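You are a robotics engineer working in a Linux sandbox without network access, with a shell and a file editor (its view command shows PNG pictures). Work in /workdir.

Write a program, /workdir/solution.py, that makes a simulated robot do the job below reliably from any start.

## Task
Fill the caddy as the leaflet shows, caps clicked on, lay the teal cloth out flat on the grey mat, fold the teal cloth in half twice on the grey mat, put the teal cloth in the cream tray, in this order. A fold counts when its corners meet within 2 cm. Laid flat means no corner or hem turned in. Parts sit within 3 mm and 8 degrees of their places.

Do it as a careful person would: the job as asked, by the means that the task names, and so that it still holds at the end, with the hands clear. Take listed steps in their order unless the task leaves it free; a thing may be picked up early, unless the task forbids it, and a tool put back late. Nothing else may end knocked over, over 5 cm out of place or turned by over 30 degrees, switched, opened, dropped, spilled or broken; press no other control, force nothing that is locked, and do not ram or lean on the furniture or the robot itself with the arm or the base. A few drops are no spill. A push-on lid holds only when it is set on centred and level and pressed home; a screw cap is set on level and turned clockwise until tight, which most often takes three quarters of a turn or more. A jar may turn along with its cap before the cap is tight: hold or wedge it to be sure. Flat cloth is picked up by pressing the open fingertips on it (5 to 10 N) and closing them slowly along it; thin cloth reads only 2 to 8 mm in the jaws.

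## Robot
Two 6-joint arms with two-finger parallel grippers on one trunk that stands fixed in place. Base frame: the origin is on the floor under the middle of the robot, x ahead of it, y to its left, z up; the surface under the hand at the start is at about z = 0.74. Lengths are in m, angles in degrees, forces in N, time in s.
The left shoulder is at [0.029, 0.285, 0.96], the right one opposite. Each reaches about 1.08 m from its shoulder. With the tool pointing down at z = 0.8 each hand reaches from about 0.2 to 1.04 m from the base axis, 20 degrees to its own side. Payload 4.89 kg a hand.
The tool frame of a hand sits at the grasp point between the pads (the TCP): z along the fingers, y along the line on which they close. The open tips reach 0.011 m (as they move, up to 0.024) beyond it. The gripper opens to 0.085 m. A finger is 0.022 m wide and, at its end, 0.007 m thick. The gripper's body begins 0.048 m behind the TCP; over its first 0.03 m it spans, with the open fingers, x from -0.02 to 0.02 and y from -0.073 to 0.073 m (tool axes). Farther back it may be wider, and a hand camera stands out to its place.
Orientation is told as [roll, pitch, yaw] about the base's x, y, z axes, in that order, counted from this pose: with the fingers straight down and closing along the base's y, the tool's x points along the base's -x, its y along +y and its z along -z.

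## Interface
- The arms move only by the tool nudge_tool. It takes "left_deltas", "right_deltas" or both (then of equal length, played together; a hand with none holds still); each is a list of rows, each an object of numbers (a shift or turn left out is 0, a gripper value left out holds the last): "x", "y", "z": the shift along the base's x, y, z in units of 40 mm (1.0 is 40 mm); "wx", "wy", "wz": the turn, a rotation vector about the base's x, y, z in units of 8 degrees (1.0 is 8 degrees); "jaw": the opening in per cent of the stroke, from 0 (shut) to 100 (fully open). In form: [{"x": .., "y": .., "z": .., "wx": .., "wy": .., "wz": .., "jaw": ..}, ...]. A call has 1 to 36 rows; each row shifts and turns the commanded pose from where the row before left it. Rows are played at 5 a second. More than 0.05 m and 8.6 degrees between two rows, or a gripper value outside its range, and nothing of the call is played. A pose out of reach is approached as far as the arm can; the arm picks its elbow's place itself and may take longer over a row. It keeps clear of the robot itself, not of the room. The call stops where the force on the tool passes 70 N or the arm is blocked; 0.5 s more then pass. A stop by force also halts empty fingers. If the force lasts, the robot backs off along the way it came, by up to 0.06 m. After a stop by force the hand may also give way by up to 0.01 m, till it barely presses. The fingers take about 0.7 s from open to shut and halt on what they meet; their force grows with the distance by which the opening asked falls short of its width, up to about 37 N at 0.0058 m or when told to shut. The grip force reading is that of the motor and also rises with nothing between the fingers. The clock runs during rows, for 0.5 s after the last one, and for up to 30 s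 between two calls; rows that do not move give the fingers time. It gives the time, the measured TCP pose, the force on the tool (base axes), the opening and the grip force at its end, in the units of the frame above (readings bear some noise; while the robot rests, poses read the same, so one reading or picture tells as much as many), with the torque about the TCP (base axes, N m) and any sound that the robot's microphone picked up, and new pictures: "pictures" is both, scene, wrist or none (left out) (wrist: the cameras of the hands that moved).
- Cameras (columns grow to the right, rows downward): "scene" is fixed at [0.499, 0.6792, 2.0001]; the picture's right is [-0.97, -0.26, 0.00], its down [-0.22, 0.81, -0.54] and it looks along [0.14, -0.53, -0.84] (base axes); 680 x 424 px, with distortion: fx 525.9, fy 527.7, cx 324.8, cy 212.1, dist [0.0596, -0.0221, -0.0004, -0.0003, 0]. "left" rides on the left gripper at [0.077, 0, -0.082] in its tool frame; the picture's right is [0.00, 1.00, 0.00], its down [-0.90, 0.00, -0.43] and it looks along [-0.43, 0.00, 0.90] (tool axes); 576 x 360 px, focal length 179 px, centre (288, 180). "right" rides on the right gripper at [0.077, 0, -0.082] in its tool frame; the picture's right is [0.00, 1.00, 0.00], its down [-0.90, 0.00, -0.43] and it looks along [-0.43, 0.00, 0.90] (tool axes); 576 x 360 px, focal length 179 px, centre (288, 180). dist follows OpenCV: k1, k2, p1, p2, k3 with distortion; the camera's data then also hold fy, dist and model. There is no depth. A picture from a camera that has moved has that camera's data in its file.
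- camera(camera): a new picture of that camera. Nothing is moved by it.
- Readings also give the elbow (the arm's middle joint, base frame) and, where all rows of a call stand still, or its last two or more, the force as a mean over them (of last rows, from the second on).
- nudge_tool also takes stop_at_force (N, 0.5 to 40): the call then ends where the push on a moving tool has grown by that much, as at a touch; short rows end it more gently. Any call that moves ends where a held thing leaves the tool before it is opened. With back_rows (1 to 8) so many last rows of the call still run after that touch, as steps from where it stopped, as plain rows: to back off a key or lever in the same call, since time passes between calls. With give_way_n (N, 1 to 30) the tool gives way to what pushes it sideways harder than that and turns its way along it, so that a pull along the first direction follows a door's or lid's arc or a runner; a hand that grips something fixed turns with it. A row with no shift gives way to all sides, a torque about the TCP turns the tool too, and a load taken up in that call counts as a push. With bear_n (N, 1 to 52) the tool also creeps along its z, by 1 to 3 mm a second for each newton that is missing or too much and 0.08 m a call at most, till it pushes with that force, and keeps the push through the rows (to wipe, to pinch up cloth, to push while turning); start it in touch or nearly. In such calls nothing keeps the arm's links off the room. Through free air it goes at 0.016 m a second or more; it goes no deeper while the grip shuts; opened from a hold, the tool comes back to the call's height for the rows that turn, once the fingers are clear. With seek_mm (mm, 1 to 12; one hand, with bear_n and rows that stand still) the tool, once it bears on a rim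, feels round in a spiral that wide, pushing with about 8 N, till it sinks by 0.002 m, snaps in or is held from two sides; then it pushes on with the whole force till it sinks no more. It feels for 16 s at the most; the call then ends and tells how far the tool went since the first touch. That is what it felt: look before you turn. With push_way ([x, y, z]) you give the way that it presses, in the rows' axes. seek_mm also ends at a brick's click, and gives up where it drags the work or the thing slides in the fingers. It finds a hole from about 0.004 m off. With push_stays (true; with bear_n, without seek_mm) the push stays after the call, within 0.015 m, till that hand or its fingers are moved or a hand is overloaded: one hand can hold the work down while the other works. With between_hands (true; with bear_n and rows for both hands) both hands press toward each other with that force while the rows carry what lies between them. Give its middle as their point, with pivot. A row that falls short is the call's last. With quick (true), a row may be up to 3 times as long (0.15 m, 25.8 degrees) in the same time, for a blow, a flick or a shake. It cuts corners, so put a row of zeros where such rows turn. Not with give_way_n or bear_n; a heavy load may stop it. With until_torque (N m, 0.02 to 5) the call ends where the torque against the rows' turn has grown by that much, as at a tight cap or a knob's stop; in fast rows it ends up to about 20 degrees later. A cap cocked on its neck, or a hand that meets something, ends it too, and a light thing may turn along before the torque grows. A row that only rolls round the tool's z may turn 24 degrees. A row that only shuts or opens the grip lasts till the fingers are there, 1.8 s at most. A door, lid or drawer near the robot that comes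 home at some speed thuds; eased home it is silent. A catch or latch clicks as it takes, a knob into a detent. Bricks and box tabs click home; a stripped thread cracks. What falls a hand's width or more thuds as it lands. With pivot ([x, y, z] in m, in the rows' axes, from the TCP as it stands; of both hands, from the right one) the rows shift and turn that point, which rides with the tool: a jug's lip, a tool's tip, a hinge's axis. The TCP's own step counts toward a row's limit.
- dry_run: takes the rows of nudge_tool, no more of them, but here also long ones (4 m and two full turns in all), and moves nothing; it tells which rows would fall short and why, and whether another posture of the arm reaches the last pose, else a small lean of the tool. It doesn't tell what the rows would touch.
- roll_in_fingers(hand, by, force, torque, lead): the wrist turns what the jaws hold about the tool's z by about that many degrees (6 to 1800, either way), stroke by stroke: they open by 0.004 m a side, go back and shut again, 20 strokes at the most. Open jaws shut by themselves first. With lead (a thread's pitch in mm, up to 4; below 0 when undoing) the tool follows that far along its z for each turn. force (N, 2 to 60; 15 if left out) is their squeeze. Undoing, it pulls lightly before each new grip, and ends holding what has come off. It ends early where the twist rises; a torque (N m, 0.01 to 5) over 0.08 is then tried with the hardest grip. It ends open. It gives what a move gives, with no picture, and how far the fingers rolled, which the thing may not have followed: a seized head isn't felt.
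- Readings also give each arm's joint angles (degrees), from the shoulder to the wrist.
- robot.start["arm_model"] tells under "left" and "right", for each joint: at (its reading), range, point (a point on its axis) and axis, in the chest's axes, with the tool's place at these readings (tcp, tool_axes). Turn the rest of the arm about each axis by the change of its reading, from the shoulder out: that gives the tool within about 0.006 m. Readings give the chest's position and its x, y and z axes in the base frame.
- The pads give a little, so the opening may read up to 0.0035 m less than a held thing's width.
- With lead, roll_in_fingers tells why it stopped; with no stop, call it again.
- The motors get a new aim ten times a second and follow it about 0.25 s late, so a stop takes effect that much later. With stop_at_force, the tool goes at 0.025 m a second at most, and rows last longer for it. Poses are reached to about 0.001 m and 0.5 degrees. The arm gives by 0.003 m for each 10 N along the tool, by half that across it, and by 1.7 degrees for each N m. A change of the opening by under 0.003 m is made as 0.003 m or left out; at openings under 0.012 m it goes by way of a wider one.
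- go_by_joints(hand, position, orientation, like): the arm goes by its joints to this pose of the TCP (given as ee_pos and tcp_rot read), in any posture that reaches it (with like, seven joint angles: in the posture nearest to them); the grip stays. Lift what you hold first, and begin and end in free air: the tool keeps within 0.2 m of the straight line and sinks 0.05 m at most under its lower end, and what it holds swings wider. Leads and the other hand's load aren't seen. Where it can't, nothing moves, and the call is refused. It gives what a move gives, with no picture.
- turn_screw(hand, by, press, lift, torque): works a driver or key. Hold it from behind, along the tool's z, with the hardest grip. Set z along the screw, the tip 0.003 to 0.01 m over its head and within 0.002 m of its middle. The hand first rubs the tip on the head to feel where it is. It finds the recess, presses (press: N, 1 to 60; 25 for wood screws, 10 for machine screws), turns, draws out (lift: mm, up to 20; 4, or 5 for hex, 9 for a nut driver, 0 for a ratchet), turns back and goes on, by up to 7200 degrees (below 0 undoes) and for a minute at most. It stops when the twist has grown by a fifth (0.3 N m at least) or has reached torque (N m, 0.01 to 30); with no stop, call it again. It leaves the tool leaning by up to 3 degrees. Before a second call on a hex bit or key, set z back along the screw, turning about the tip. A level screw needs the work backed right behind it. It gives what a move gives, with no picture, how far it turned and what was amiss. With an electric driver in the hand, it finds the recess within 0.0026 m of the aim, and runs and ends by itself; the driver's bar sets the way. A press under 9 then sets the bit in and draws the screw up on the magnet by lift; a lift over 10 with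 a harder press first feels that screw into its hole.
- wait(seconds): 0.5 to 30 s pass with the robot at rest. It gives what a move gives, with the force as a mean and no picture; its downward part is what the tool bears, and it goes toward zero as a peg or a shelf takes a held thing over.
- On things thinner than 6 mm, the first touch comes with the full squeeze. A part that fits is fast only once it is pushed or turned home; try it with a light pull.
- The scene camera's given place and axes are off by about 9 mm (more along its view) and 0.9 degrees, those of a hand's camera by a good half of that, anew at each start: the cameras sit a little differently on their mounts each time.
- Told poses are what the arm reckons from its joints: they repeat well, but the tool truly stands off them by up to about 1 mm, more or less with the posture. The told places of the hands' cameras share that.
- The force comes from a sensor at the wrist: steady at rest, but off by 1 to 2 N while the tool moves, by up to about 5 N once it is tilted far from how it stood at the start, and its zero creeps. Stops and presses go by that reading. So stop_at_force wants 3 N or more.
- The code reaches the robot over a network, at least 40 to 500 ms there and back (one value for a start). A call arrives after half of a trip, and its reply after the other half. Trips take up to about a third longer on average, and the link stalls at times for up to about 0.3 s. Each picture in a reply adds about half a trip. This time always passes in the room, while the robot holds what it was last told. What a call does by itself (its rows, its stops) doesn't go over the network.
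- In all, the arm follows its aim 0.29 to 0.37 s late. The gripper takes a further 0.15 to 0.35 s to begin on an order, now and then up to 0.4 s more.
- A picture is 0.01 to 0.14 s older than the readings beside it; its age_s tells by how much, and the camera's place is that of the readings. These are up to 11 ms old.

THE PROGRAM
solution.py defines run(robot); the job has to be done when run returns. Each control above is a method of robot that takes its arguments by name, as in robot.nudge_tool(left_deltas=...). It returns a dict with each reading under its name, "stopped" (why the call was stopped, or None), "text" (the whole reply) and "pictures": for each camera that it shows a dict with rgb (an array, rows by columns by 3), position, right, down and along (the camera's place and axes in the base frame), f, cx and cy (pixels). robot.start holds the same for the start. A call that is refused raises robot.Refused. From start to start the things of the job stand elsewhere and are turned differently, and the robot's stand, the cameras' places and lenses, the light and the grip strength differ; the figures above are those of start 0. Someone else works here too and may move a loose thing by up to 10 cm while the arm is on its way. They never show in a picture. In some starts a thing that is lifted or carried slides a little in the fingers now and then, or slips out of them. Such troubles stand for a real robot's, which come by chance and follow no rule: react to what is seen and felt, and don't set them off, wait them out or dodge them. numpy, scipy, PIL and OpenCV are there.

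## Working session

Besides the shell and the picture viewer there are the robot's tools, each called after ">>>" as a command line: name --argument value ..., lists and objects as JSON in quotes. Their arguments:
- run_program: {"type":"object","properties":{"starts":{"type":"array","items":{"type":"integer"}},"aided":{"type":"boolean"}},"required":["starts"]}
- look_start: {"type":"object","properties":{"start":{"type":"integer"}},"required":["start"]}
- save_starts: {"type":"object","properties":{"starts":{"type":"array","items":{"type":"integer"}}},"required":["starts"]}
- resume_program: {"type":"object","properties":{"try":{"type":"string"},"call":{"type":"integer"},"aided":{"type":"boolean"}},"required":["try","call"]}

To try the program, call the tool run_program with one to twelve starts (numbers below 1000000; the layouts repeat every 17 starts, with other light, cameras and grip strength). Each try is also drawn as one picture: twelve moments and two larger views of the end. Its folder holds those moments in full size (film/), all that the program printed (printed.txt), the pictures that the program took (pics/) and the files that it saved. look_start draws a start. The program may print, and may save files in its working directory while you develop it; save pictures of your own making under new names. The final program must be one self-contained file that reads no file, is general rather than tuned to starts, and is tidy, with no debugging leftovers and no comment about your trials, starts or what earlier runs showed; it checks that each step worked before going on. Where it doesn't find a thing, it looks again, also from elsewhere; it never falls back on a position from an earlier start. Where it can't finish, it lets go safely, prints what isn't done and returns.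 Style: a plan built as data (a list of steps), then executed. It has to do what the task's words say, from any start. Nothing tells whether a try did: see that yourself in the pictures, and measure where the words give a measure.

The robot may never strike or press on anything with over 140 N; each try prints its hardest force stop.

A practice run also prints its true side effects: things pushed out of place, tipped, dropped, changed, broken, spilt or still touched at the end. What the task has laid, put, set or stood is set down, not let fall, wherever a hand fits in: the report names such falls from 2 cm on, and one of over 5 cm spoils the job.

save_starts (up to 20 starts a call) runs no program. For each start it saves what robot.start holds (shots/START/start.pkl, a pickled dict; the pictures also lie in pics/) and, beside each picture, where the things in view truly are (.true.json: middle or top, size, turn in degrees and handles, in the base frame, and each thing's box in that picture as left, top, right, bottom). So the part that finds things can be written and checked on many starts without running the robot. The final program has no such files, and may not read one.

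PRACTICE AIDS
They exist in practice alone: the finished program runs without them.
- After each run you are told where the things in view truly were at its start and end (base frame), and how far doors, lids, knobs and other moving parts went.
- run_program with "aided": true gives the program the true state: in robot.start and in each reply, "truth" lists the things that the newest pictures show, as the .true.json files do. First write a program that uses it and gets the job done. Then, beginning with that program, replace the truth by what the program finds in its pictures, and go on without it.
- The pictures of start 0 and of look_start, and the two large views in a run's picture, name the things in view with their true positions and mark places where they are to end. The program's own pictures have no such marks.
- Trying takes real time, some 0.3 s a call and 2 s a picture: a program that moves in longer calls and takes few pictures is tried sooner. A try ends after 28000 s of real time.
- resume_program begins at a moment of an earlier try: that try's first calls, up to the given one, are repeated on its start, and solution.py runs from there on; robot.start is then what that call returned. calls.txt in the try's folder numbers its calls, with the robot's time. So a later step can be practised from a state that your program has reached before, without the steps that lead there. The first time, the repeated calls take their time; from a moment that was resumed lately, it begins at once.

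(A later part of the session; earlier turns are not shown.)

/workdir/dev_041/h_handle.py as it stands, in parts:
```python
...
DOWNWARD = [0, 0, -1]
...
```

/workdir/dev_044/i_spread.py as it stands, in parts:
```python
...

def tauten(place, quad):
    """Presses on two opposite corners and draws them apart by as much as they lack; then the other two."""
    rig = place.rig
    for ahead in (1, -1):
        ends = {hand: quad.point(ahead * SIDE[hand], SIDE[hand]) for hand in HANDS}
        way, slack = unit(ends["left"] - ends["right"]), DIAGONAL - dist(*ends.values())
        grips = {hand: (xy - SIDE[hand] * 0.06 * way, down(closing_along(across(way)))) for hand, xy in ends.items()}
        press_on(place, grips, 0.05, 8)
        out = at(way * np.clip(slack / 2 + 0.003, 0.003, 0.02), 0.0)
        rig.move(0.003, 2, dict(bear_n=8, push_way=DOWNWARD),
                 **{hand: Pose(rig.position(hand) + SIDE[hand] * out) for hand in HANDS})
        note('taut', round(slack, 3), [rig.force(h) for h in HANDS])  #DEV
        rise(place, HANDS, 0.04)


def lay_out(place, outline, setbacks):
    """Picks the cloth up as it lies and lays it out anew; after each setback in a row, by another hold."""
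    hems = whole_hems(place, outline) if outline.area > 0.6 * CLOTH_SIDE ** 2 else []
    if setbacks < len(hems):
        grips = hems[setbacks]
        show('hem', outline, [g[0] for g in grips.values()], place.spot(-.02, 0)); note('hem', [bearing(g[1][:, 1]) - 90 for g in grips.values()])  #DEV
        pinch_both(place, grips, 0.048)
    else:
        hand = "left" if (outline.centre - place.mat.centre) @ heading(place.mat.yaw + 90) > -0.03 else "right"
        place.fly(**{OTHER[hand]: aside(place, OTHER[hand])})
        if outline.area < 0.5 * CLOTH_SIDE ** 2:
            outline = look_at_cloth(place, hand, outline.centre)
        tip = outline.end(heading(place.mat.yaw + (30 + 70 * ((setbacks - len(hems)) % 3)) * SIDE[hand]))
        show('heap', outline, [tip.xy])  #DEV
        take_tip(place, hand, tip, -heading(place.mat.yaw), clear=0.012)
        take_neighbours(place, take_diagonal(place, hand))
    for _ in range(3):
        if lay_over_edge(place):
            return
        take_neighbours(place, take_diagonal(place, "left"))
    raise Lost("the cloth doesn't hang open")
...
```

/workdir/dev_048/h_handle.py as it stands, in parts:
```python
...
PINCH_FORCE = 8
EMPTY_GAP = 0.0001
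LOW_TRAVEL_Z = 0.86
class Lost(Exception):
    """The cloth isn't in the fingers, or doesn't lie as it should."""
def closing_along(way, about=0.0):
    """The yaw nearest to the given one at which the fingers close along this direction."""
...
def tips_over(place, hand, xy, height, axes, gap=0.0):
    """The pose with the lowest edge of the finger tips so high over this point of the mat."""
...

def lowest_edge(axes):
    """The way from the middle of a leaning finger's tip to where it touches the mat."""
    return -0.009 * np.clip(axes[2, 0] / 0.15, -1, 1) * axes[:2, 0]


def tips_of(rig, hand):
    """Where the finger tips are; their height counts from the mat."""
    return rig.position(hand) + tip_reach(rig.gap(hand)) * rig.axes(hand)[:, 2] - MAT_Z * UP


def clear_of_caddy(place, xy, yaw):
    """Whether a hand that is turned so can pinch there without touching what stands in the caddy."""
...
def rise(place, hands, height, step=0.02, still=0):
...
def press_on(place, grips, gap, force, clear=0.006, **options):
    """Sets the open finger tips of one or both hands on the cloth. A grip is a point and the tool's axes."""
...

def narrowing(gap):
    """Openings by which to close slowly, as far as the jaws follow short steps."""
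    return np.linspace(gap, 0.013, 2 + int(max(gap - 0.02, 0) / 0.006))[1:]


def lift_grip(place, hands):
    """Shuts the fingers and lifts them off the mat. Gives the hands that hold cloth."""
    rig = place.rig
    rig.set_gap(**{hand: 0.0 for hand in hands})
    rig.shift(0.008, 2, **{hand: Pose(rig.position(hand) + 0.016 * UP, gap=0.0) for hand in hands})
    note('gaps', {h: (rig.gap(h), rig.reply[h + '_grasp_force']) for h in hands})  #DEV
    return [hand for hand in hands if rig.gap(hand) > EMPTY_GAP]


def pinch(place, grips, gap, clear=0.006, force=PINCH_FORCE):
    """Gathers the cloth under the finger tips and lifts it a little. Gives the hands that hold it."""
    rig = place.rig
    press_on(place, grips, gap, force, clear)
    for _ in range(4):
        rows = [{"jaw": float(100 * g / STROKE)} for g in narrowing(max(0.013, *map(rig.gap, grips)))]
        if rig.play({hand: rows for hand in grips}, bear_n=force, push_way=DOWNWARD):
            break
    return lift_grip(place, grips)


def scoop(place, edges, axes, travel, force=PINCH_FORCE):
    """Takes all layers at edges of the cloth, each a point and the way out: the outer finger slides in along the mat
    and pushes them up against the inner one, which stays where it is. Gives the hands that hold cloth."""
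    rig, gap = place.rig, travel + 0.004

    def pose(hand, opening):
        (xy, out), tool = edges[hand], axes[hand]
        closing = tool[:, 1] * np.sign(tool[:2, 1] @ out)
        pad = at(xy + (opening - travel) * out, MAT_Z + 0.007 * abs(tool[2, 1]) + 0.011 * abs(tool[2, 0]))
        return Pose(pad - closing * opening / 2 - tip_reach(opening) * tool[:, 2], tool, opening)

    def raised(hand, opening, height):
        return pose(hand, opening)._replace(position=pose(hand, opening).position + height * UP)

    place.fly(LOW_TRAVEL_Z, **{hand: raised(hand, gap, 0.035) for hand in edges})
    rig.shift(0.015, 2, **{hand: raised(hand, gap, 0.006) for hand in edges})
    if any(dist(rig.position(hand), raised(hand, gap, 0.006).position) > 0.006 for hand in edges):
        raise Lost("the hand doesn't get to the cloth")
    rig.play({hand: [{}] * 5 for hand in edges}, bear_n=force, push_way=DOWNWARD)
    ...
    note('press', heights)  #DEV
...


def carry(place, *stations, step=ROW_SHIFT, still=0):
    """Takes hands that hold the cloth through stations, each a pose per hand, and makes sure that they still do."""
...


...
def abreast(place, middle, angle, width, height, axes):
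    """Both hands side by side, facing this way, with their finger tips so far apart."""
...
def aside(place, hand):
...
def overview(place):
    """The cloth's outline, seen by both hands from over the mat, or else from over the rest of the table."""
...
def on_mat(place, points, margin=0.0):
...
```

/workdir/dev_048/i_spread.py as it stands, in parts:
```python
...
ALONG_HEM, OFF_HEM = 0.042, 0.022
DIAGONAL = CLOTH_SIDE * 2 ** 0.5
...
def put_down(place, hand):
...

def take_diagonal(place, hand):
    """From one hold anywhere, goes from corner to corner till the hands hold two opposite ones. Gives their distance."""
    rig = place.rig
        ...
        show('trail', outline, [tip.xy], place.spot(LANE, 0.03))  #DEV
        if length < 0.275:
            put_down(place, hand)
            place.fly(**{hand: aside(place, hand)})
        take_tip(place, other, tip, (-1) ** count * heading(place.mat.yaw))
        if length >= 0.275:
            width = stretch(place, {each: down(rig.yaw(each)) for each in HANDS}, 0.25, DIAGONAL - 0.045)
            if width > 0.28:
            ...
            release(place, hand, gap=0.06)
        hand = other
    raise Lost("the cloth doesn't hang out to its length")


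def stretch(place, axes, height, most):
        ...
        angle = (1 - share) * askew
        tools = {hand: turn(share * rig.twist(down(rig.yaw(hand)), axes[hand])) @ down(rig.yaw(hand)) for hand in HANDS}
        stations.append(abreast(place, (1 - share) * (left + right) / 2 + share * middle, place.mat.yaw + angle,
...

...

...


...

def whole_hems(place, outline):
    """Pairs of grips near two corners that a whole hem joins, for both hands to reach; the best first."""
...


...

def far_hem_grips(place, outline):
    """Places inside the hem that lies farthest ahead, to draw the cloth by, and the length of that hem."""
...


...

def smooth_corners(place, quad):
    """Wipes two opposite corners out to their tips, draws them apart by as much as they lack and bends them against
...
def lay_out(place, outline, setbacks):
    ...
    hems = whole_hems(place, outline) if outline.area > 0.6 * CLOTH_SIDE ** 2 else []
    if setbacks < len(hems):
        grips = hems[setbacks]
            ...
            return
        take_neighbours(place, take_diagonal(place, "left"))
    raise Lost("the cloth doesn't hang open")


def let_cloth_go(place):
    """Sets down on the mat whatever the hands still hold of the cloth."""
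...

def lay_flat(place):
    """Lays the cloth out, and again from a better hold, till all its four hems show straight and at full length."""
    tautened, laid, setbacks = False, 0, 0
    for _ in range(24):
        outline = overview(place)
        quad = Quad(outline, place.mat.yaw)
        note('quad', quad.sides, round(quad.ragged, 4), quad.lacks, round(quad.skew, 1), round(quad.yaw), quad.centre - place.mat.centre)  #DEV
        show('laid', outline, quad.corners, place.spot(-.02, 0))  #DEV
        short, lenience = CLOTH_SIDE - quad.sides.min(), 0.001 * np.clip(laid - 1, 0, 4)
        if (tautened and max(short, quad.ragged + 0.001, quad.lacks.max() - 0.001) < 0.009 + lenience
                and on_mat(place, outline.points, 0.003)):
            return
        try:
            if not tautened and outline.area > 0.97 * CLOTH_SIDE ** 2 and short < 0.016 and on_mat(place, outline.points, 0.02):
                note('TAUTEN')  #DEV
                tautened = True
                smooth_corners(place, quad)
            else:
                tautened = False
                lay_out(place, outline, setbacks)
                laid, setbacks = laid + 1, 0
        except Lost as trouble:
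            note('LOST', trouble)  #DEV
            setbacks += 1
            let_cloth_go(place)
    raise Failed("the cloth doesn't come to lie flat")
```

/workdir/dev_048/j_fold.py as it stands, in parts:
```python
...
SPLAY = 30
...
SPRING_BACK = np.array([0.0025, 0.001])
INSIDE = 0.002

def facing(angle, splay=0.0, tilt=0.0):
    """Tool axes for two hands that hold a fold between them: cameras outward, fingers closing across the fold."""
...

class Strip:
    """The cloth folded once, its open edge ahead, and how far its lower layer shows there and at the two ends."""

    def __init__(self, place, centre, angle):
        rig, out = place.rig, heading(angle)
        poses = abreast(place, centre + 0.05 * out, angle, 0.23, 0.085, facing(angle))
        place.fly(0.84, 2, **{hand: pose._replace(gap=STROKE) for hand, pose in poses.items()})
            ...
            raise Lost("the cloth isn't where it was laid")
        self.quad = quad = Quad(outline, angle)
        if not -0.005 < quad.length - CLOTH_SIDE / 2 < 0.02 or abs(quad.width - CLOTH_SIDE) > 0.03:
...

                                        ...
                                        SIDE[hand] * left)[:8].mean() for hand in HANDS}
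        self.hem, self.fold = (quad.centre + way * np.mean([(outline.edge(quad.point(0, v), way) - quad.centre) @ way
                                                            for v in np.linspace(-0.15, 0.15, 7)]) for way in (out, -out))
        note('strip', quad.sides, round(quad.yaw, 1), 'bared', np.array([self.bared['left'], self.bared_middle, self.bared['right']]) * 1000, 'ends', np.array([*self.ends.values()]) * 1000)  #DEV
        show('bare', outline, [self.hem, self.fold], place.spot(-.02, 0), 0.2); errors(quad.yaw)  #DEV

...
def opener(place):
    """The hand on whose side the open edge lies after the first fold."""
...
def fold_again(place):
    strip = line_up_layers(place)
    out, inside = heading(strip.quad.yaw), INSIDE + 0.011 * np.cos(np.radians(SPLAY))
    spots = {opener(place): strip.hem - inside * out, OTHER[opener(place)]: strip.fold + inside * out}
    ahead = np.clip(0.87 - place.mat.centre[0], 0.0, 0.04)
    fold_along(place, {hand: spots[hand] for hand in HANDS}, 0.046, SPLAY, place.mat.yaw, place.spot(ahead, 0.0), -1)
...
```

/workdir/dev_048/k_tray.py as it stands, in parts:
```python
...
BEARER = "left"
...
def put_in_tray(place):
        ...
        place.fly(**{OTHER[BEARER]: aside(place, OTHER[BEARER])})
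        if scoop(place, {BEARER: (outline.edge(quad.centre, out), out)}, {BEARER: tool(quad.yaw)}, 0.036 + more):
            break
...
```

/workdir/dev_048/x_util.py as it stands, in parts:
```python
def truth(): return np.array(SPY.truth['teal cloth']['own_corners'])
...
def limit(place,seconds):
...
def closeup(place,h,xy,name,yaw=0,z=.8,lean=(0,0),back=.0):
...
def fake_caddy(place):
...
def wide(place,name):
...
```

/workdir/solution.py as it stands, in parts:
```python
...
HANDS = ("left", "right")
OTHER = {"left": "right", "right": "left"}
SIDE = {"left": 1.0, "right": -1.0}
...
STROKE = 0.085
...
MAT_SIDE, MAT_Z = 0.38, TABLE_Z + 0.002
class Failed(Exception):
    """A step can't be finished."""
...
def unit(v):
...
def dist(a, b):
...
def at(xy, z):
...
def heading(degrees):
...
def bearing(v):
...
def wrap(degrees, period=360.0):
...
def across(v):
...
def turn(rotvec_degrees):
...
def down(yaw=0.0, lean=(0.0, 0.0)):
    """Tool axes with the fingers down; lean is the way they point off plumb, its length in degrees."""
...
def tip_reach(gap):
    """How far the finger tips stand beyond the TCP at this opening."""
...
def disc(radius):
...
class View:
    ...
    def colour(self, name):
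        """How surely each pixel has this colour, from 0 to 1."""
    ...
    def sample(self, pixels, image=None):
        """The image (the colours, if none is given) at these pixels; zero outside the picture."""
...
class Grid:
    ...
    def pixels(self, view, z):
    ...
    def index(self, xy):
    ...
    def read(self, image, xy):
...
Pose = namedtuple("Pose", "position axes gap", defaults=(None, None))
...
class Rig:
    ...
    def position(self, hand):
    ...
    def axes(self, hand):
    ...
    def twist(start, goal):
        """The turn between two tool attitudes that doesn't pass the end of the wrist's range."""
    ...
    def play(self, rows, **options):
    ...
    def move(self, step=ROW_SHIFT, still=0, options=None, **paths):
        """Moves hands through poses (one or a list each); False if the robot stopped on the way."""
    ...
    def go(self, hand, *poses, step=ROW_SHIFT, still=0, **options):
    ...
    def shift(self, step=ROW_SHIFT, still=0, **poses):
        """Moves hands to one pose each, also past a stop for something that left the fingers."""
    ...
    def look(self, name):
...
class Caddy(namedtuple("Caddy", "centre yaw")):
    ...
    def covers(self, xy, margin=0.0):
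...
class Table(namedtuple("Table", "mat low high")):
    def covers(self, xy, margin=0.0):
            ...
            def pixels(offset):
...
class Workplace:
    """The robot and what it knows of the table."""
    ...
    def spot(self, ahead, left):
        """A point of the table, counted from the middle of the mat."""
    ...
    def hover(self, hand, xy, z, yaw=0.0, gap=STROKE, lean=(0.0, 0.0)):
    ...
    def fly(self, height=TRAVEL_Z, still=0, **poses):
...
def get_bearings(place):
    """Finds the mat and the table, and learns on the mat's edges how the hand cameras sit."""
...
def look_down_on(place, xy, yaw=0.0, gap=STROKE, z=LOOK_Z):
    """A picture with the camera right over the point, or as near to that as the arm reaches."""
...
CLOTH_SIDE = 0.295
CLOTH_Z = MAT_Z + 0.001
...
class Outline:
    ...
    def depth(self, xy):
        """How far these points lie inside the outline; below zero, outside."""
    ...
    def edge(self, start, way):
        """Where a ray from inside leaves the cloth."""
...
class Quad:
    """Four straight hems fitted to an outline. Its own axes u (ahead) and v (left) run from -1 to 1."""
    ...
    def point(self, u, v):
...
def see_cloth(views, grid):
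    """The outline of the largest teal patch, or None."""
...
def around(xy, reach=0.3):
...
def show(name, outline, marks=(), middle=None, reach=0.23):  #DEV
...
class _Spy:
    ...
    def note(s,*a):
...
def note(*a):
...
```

View /workdir/v/a.png

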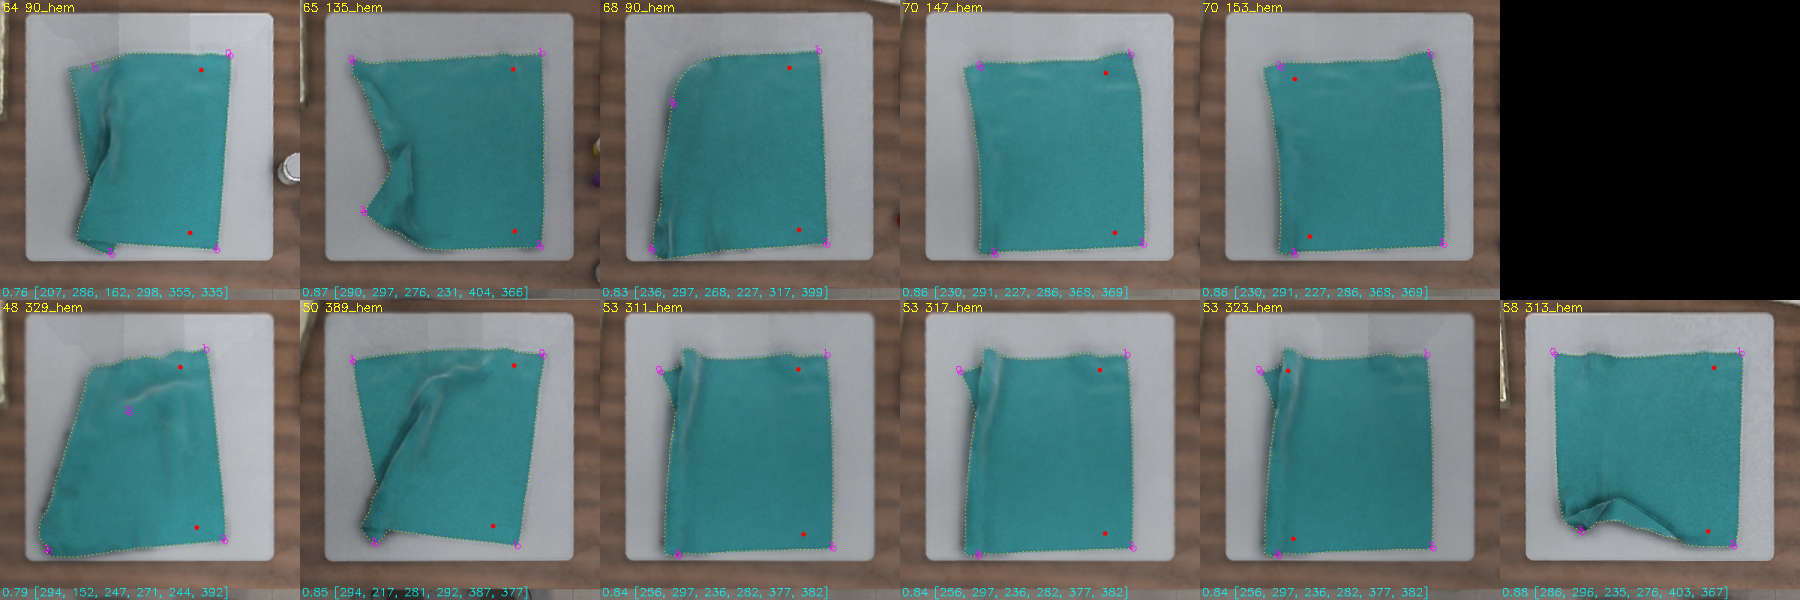

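```bash
cd /workdir && python3 - <<'E'
import re
def sub(path, old, new):
    s=open(path).read(); assert s.count(old)==1,(path,old,s.count(old)); open(path,'w').write(s.replace(old,new))
def cut(path, start, end, new):
    s=open(path).read(); a=s.index(start); b=s.index(end,a) if end else len(s); open(path,'w').write(s[:a]+new+s[b:])
H,I,J,K='dev/h_handle.py','dev/i_spread.py','dev/j_fold.py','dev/k_tray.py'
sub(H,'EMPTY_GAP = 0.0001','EMPTY_GAP = 0.0007')
cut(H,'def lowest_edge','def tips_of','')
cut(H,'def narrowing','def lift_grip','')
sub(H,'''        rows = [{"jaw": float(100 * g / STROKE)} for g in narrowing(max(0.013, *map(rig.gap, grips)))]
''','''        now = max(0.013, *map(rig.gap, grips))
        rows = [{"jaw": float(100 * g / STROKE)} for g in np.linspace(now, 0.013, 2 + int(max(now - 0.02, 0) / 0.006))[1:]]
''')
cut(H,'def scoop','def carry','''def scoop(place, hand, edge, out, axes, travel):
    """Takes all layers at a point of the cloth's edge: the outer finger slides in along the mat and pushes them up
    against the inner one. Hand and jaws take short turns, so that this one doesn't shift the top layer."""
    rig, gap = place.rig, travel + 0.004
    closing = axes[:, 1] * np.sign(axes[:2, 1] @ out)

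    def tcp(opening, height):
        pad = at(edge + (opening - travel) * out, MAT_Z + height + 0.007 * abs(axes[2, 1]) + 0.011 * abs(axes[2, 0]))
        return pad - closing * opening / 2 - tip_reach(opening) * axes[:, 2]

    place.fly(LOW_TRAVEL_Z, **{hand: Pose(tcp(gap, 0.035), axes, gap)})
    rig.shift(0.015, 2, **{hand: Pose(tcp(gap, 0.006), axes)})
    if dist(rig.position(hand), tcp(gap, 0.006)) > 0.006:
        raise Lost("the hand doesn't get to the cloth")
    rig.play({hand: [{}] * 5}, bear_n=PINCH_FORCE, push_way=DOWNWARD)
    height, path = rig.position(hand)[2] - tcp(gap, 0.0)[2], []
    for opening in np.arange(gap - 0.004, 0.0155, -0.004):
        path += [Pose(tcp(opening + 0.002, height)), Pose(None, None, opening)]
    rig.go(hand, *path, Pose(tcp(0.012, height)), bear_n=PINCH_FORCE, push_way=DOWNWARD)
    return bool(lift_grip(place, [hand]))


''')
sub(K,'scoop(place, {BEARER: (outline.edge(quad.centre, out), out)}, {BEARER: tool(quad.yaw)}, 0.036 + more)','scoop(place, BEARER, outline.edge(quad.centre, out), out, tool(quad.yaw), 0.036 + more)')

sub(I,'''def take_diagonal(place, hand):
    """From one hold anywhere, goes from corner to corner till the hands hold two opposite ones. Gives their distance."""''',
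'''def take_diagonal(place, hand, doubtful=False):
    """From one hold anywhere, goes from corner to corner till the hands hold two opposite ones. Gives their distance.

    A doubtful first hold is given up in any case."""''')
sub(I,'''        if length < 0.275:
            put_down(place, hand)''','''        if doubtful or length < 0.275:
            put_down(place, hand)''')
sub(I,'''        if length >= 0.275:
            width''','''        if not doubtful and length >= 0.275:
            width''')
sub(I,'''        hand = other
    raise''','''        hand, doubtful = other, False
    raise''')
sub(I,'take_diagonal(place, "left"))','take_diagonal(place, "left", doubtful=True))')
sub(I,'turn(share * rig.twist(down(rig.yaw(hand)), axes[hand])) @ down(rig.yaw(hand)) for','turn(share * rig.twist(rig.axes(hand), axes[hand])) @ rig.axes(hand) for')
cut(I,'def whole_hems','def far_hem_grips','''def whole_hems(place, outline, flaw):
    """Pairs of grips near two corners that a whole hem joins, for both hands to reach; the best first.

    Corners that are held come to lie best, so a hem that ends at the flaw, if one is given, goes before the others."""
    corners, found = [tip for tip in outline.corners() if 65 < tip.angle < 115], []
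    for left in corners:
        for right in corners:
            way, length = unit(left.xy - right.xy), dist(left.xy, right.xy)
            askew = abs(wrap(bearing(way) - place.mat.yaw - 90))
            if not (CLOTH_SIDE - 0.03 < length < CLOTH_SIDE + 0.015 and askew < 100):
                continue
            grips, bent = {}, np.abs(outline.depth(np.linspace(left.xy, right.xy, 30))).max()
            for hand, tip in zip(HANDS, (left, right)):
                hem, other_hem = sorted(tip.hems, key=lambda h: -SIDE[hand] * h @ way)
                xy = tip.xy + ALONG_HEM * hem + OFF_HEM * other_hem
                yaw = closing_along(hem, np.clip(bearing(way) - 90 - 90 * SIDE[hand], -70, 70))
                behind = other_hem @ heading(place.mat.yaw) > 0.7
                grips[hand] = (xy, down(yaw, 20 * behind * heading(yaw)))
                tool = tips_over(place, hand, xy, 0.0, grips[hand][1]).axes
                if not (tool[2, 2] < -0.85 and abs(tool[2, 1]) < 0.05 and place.table.covers(tip.xy, -0.005)
                        and clear_of_caddy(place, xy, yaw)):
                    bent = np.inf
            if bent < 0.025:
                flaws = abs(left.angle - 90) + abs(right.angle - 90) + 1000 * (bent + abs(length - CLOTH_SIDE))
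                turned_over = (outline.centre - left.xy) @ across(way) > 0
                leaves_flaw = flaw is not None and min(dist(flaw, left.xy), dist(flaw, right.xy)) > 0.06
                found.append((flaws + askew / 9 + 25 * turned_over + 50 * leaves_flaw, grips))
    return [grips for _, grips in sorted(found, key=lambda f: f[0])]


def pinch_both(place, grips, gap):
    """Pinches with both hands; one that gets nothing tries again farther in, wider and harder."""
    inward, empty = unit(grips["right"][0] - grips["left"][0]), HANDS
    for count in range(3):
        tries = {hand: (grips[hand][0] + 0.003 * count * SIDE[hand] * inward, grips[hand][1]) for hand in empty}
        holding = pinch(place, tries, gap + 0.006 * count, force=PINCH_FORCE + 2 * count)
        empty = [hand for hand in empty if hand not in holding]
        if not empty:
            return
    raise Lost("the cloth can't be pinched up")


''')
cut(I,'def smooth_corners','    if setbacks < len(hems)','''def tauten(place, quad):
    """Presses on two opposite corners and draws them apart by as much as they lack; then the other two."""
    rig = place.rig
    for ahead in (1, -1):
        ends = {hand: quad.point(ahead * SIDE[hand], SIDE[hand]) for hand in HANDS}
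        way, slack = unit(ends["left"] - ends["right"]), DIAGONAL - dist(*ends.values())
        grips = {hand: (xy - SIDE[hand] * 0.06 * way, down(closing_along(across(way)))) for hand, xy in ends.items()}
        press_on(place, grips, 0.05, 8)
        out = at(way * np.clip(slack / 2 + 0.003, 0.003, 0.02), 0.0)
        rig.move(0.003, 2, dict(bear_n=8, push_way=DOWNWARD),
                 **{hand: Pose(rig.position(hand) + SIDE[hand] * out) for hand in HANDS})
        rise(place, HANDS, 0.04)


def far_curls(place, quad):
    """How high the two far corners curl up: seen at a slant, they then reach beyond the far hem."""
    ahead = heading(quad.yaw)
    place.fly(0.83, 2, **{hand: place.hover(hand, quad.point(-0.25, 0.85 * SIDE[hand]), 0.83, quad.yaw, lean=25 * ahead)
                          for hand in HANDS})
    curls = {}
    for hand in HANDS:
        view, corner = place.rig.look(hand), quad.point(1, SIDE[hand])
        grid = around(corner, 0.07)
        teal = view.sample(grid.pixels(view, CLOTH_Z), view.colour("teal")) > 0.5
        teal = cv2.morphologyEx(teal.astype(np.uint8), cv2.MORPH_OPEN, disc(1.5)) > 0
        curls[hand] = np.max((grid.xy[teal] - corner) @ ahead, initial=0.0) / 1.8
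        c = truth(); note('curl', hand, round(1000 * curls[hand], 1), round(1000 * (c[np.argmin(np.linalg.norm(c[:, :2] - corner, axis=1)), 2] - MAT_Z)))  #DEV
    wide(place, 'curl')  #DEV
    return curls


def lay_out(place, outline, flaw, setbacks):
    """Picks the cloth up as it lies and lays it out anew; after each setback in a row, by another hold."""
    hems = whole_hems(place, outline, flaw) if outline.area > 0.6 * CLOTH_SIDE ** 2 else []
''')
cut(I,'def lay_flat',None,'''def lay_flat(place):
    """Lays the cloth out, and again from a better hold, till all its four hems show straight and at full length."""
    tautened, laid, setbacks = False, 0, 0
    for _ in range(24):
        outline = overview(place)
        quad, share = Quad(outline, place.mat.yaw), outline.area / CLOTH_SIDE ** 2
        note('quad', quad.sides, round(quad.ragged, 4), quad.lacks, round(quad.skew, 1), round(quad.yaw), quad.centre - place.mat.centre)  #DEV
        show('laid', outline, quad.corners, place.spot(-.02, 0))  #DEV
        short, lenience = CLOTH_SIDE - quad.sides.min(), 0.001 * np.clip(laid - 1, 0, 4)
        flaw = quad.corners[np.argmin(np.linalg.norm(quad.corners - quad.centre, axis=1) - quad.lacks)]
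        nearly = share > 0.97 and short < 0.016 and on_mat(place, outline.points, 0.02)
        if nearly and not tautened:
            curls = far_curls(place, quad)
            for hand in HANDS:
                if curls[hand] > (0.009 if hand == opener(place) else 0.016) + 2 * lenience:
                    nearly, flaw = False, quad.point(1, SIDE[hand])
        uneven = max(short, quad.ragged + 0.001, quad.lacks.max() - 0.001)
        if nearly and uneven < (0.009 + lenience if tautened else 0.006) and on_mat(place, outline.points, 0.003):
            return
        try:
            tautened = nearly and not tautened
            if tautened:
                note('TAUTEN')  #DEV
                tauten(place, quad)
            else:
                lay_out(place, outline, flaw if share > 0.93 else None, setbacks + (laid % 3 == 0 < laid))
                laid, setbacks = laid + 1, 0
        except Lost as trouble:
            note('LOST', trouble)  #DEV
            setbacks += 1
            let_cloth_go(place)
    raise Failed("the cloth doesn't come to lie flat")


''')

sub(J,'INSIDE = 0.002','INSIDE_HEM, INSIDE_FOLD = 0.002, 0.004')
sub(J,'''class Strip:''','''def look_down_on(place, xy, angle):
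    """Views of both hands from close by, in which a line through this point, across the way they face, is not hidden."""
    poses = abreast(place, xy, angle, 0.23, 0.085, facing(angle))
    place.fly(0.84, 2, **{hand: pose._replace(gap=STROKE) for hand, pose in poses.items()})
    views = [place.rig.look(hand) for hand in HANDS]
    outline = see_cloth(views, around(xy))
    if outline is None or outline.depth(xy)[0] < 0:
        raise Lost("the cloth isn't where it was laid")
    return views, outline


def middle_of_edge(outline, quad, way):
    return quad.centre + way * np.mean([(outline.edge(quad.point(0, v), way) - quad.centre) @ way
                                        for v in np.linspace(-0.15, 0.15, 7)])


class Strip:''')
cut(J,'        rig, out = place.rig, heading(angle)\n        poses','        self.quad =','        views, outline = look_down_on(place, centre + 0.05 * heading(angle), angle)\n')
cut(J,'        self.hem, self.fold =',"        note('strip'",'        self.hem = middle_of_edge(outline, quad, out)\n        self.fold = middle_of_edge(outline, quad, -out)  #DEV\n')
cut(J,'    out, inside = heading(strip','    ahead = np.clip','''    quad, half_finger = strip.quad, 0.011 * np.cos(np.radians(SPLAY))
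    out = heading(quad.yaw)
    fold = middle_of_edge(look_down_on(place, quad.centre - 0.05 * out, quad.yaw)[1], quad, -out)
    note('foldedge', round(1000 * (fold - strip.fold) @ out, 1), round(1000 * dist(fold, strip.hem), 1))  #DEV
    spots = {opener(place): strip.hem - (INSIDE_HEM + half_finger) * out,
             OTHER[opener(place)]: fold + (INSIDE_FOLD + half_finger) * out}
''')
E
cat > dev/x_g2.py <<'E'
def packet_closeups(place,name='cu'):
    c=truth()[:,:2].mean(0); h=opener(place); place.fly(**{OTHER[h]:aside(place,OTHER[h])})
    closeup(place,h,c,name,0,.80,back=.03)
    place.fly(**{h:aside(place,h)})
def run(robot):
    global CLOTHLOG
    CLOTHLOG=False
    place=Workplace(robot); rig=place.rig
    get_bearings(place); fake_caddy(place); limit(place,680)
    try:
        lay_flat(place); note('DONE lay_flat',rig.reply['time']); del place.fly
        for step in (fold_once,fold_again,packet_closeups,put_in_tray):
            step(place); note('DONE',step.__name__,rig.reply['time'])
    except (TimeUp,Lost) as e: note('END',repr(e))
E
./mk.sh dev/x_util.py dev/x_g2.py && python3 undef.py; grep -n "narrowing\|lowest_edge" solution.py
```

```text
undefined set()
```

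```bash
cd /workdir && python3 - <<'E'
p='dev/i_spread.py'; s=open(p).read()
old='''                behind = other_hem @ heading(place.mat.yaw) > 0.7
                grips[hand] = (xy, down(yaw, 20 * behind * heading(yaw)))
'''
new='''                behind_other_hand = other_hem @ heading(place.mat.yaw) > 0.7
                grips[hand] = (xy, down(yaw, 20 * behind_other_hand * np.sign(other_hem @ heading(yaw)) * heading(yaw)))
'''
assert old in s; open(p,'w').write(s.replace(old,new))
E
./mk.sh dev/x_util.py dev/x_g2.py && python3 undef.py
```

```text
undefined set()
```

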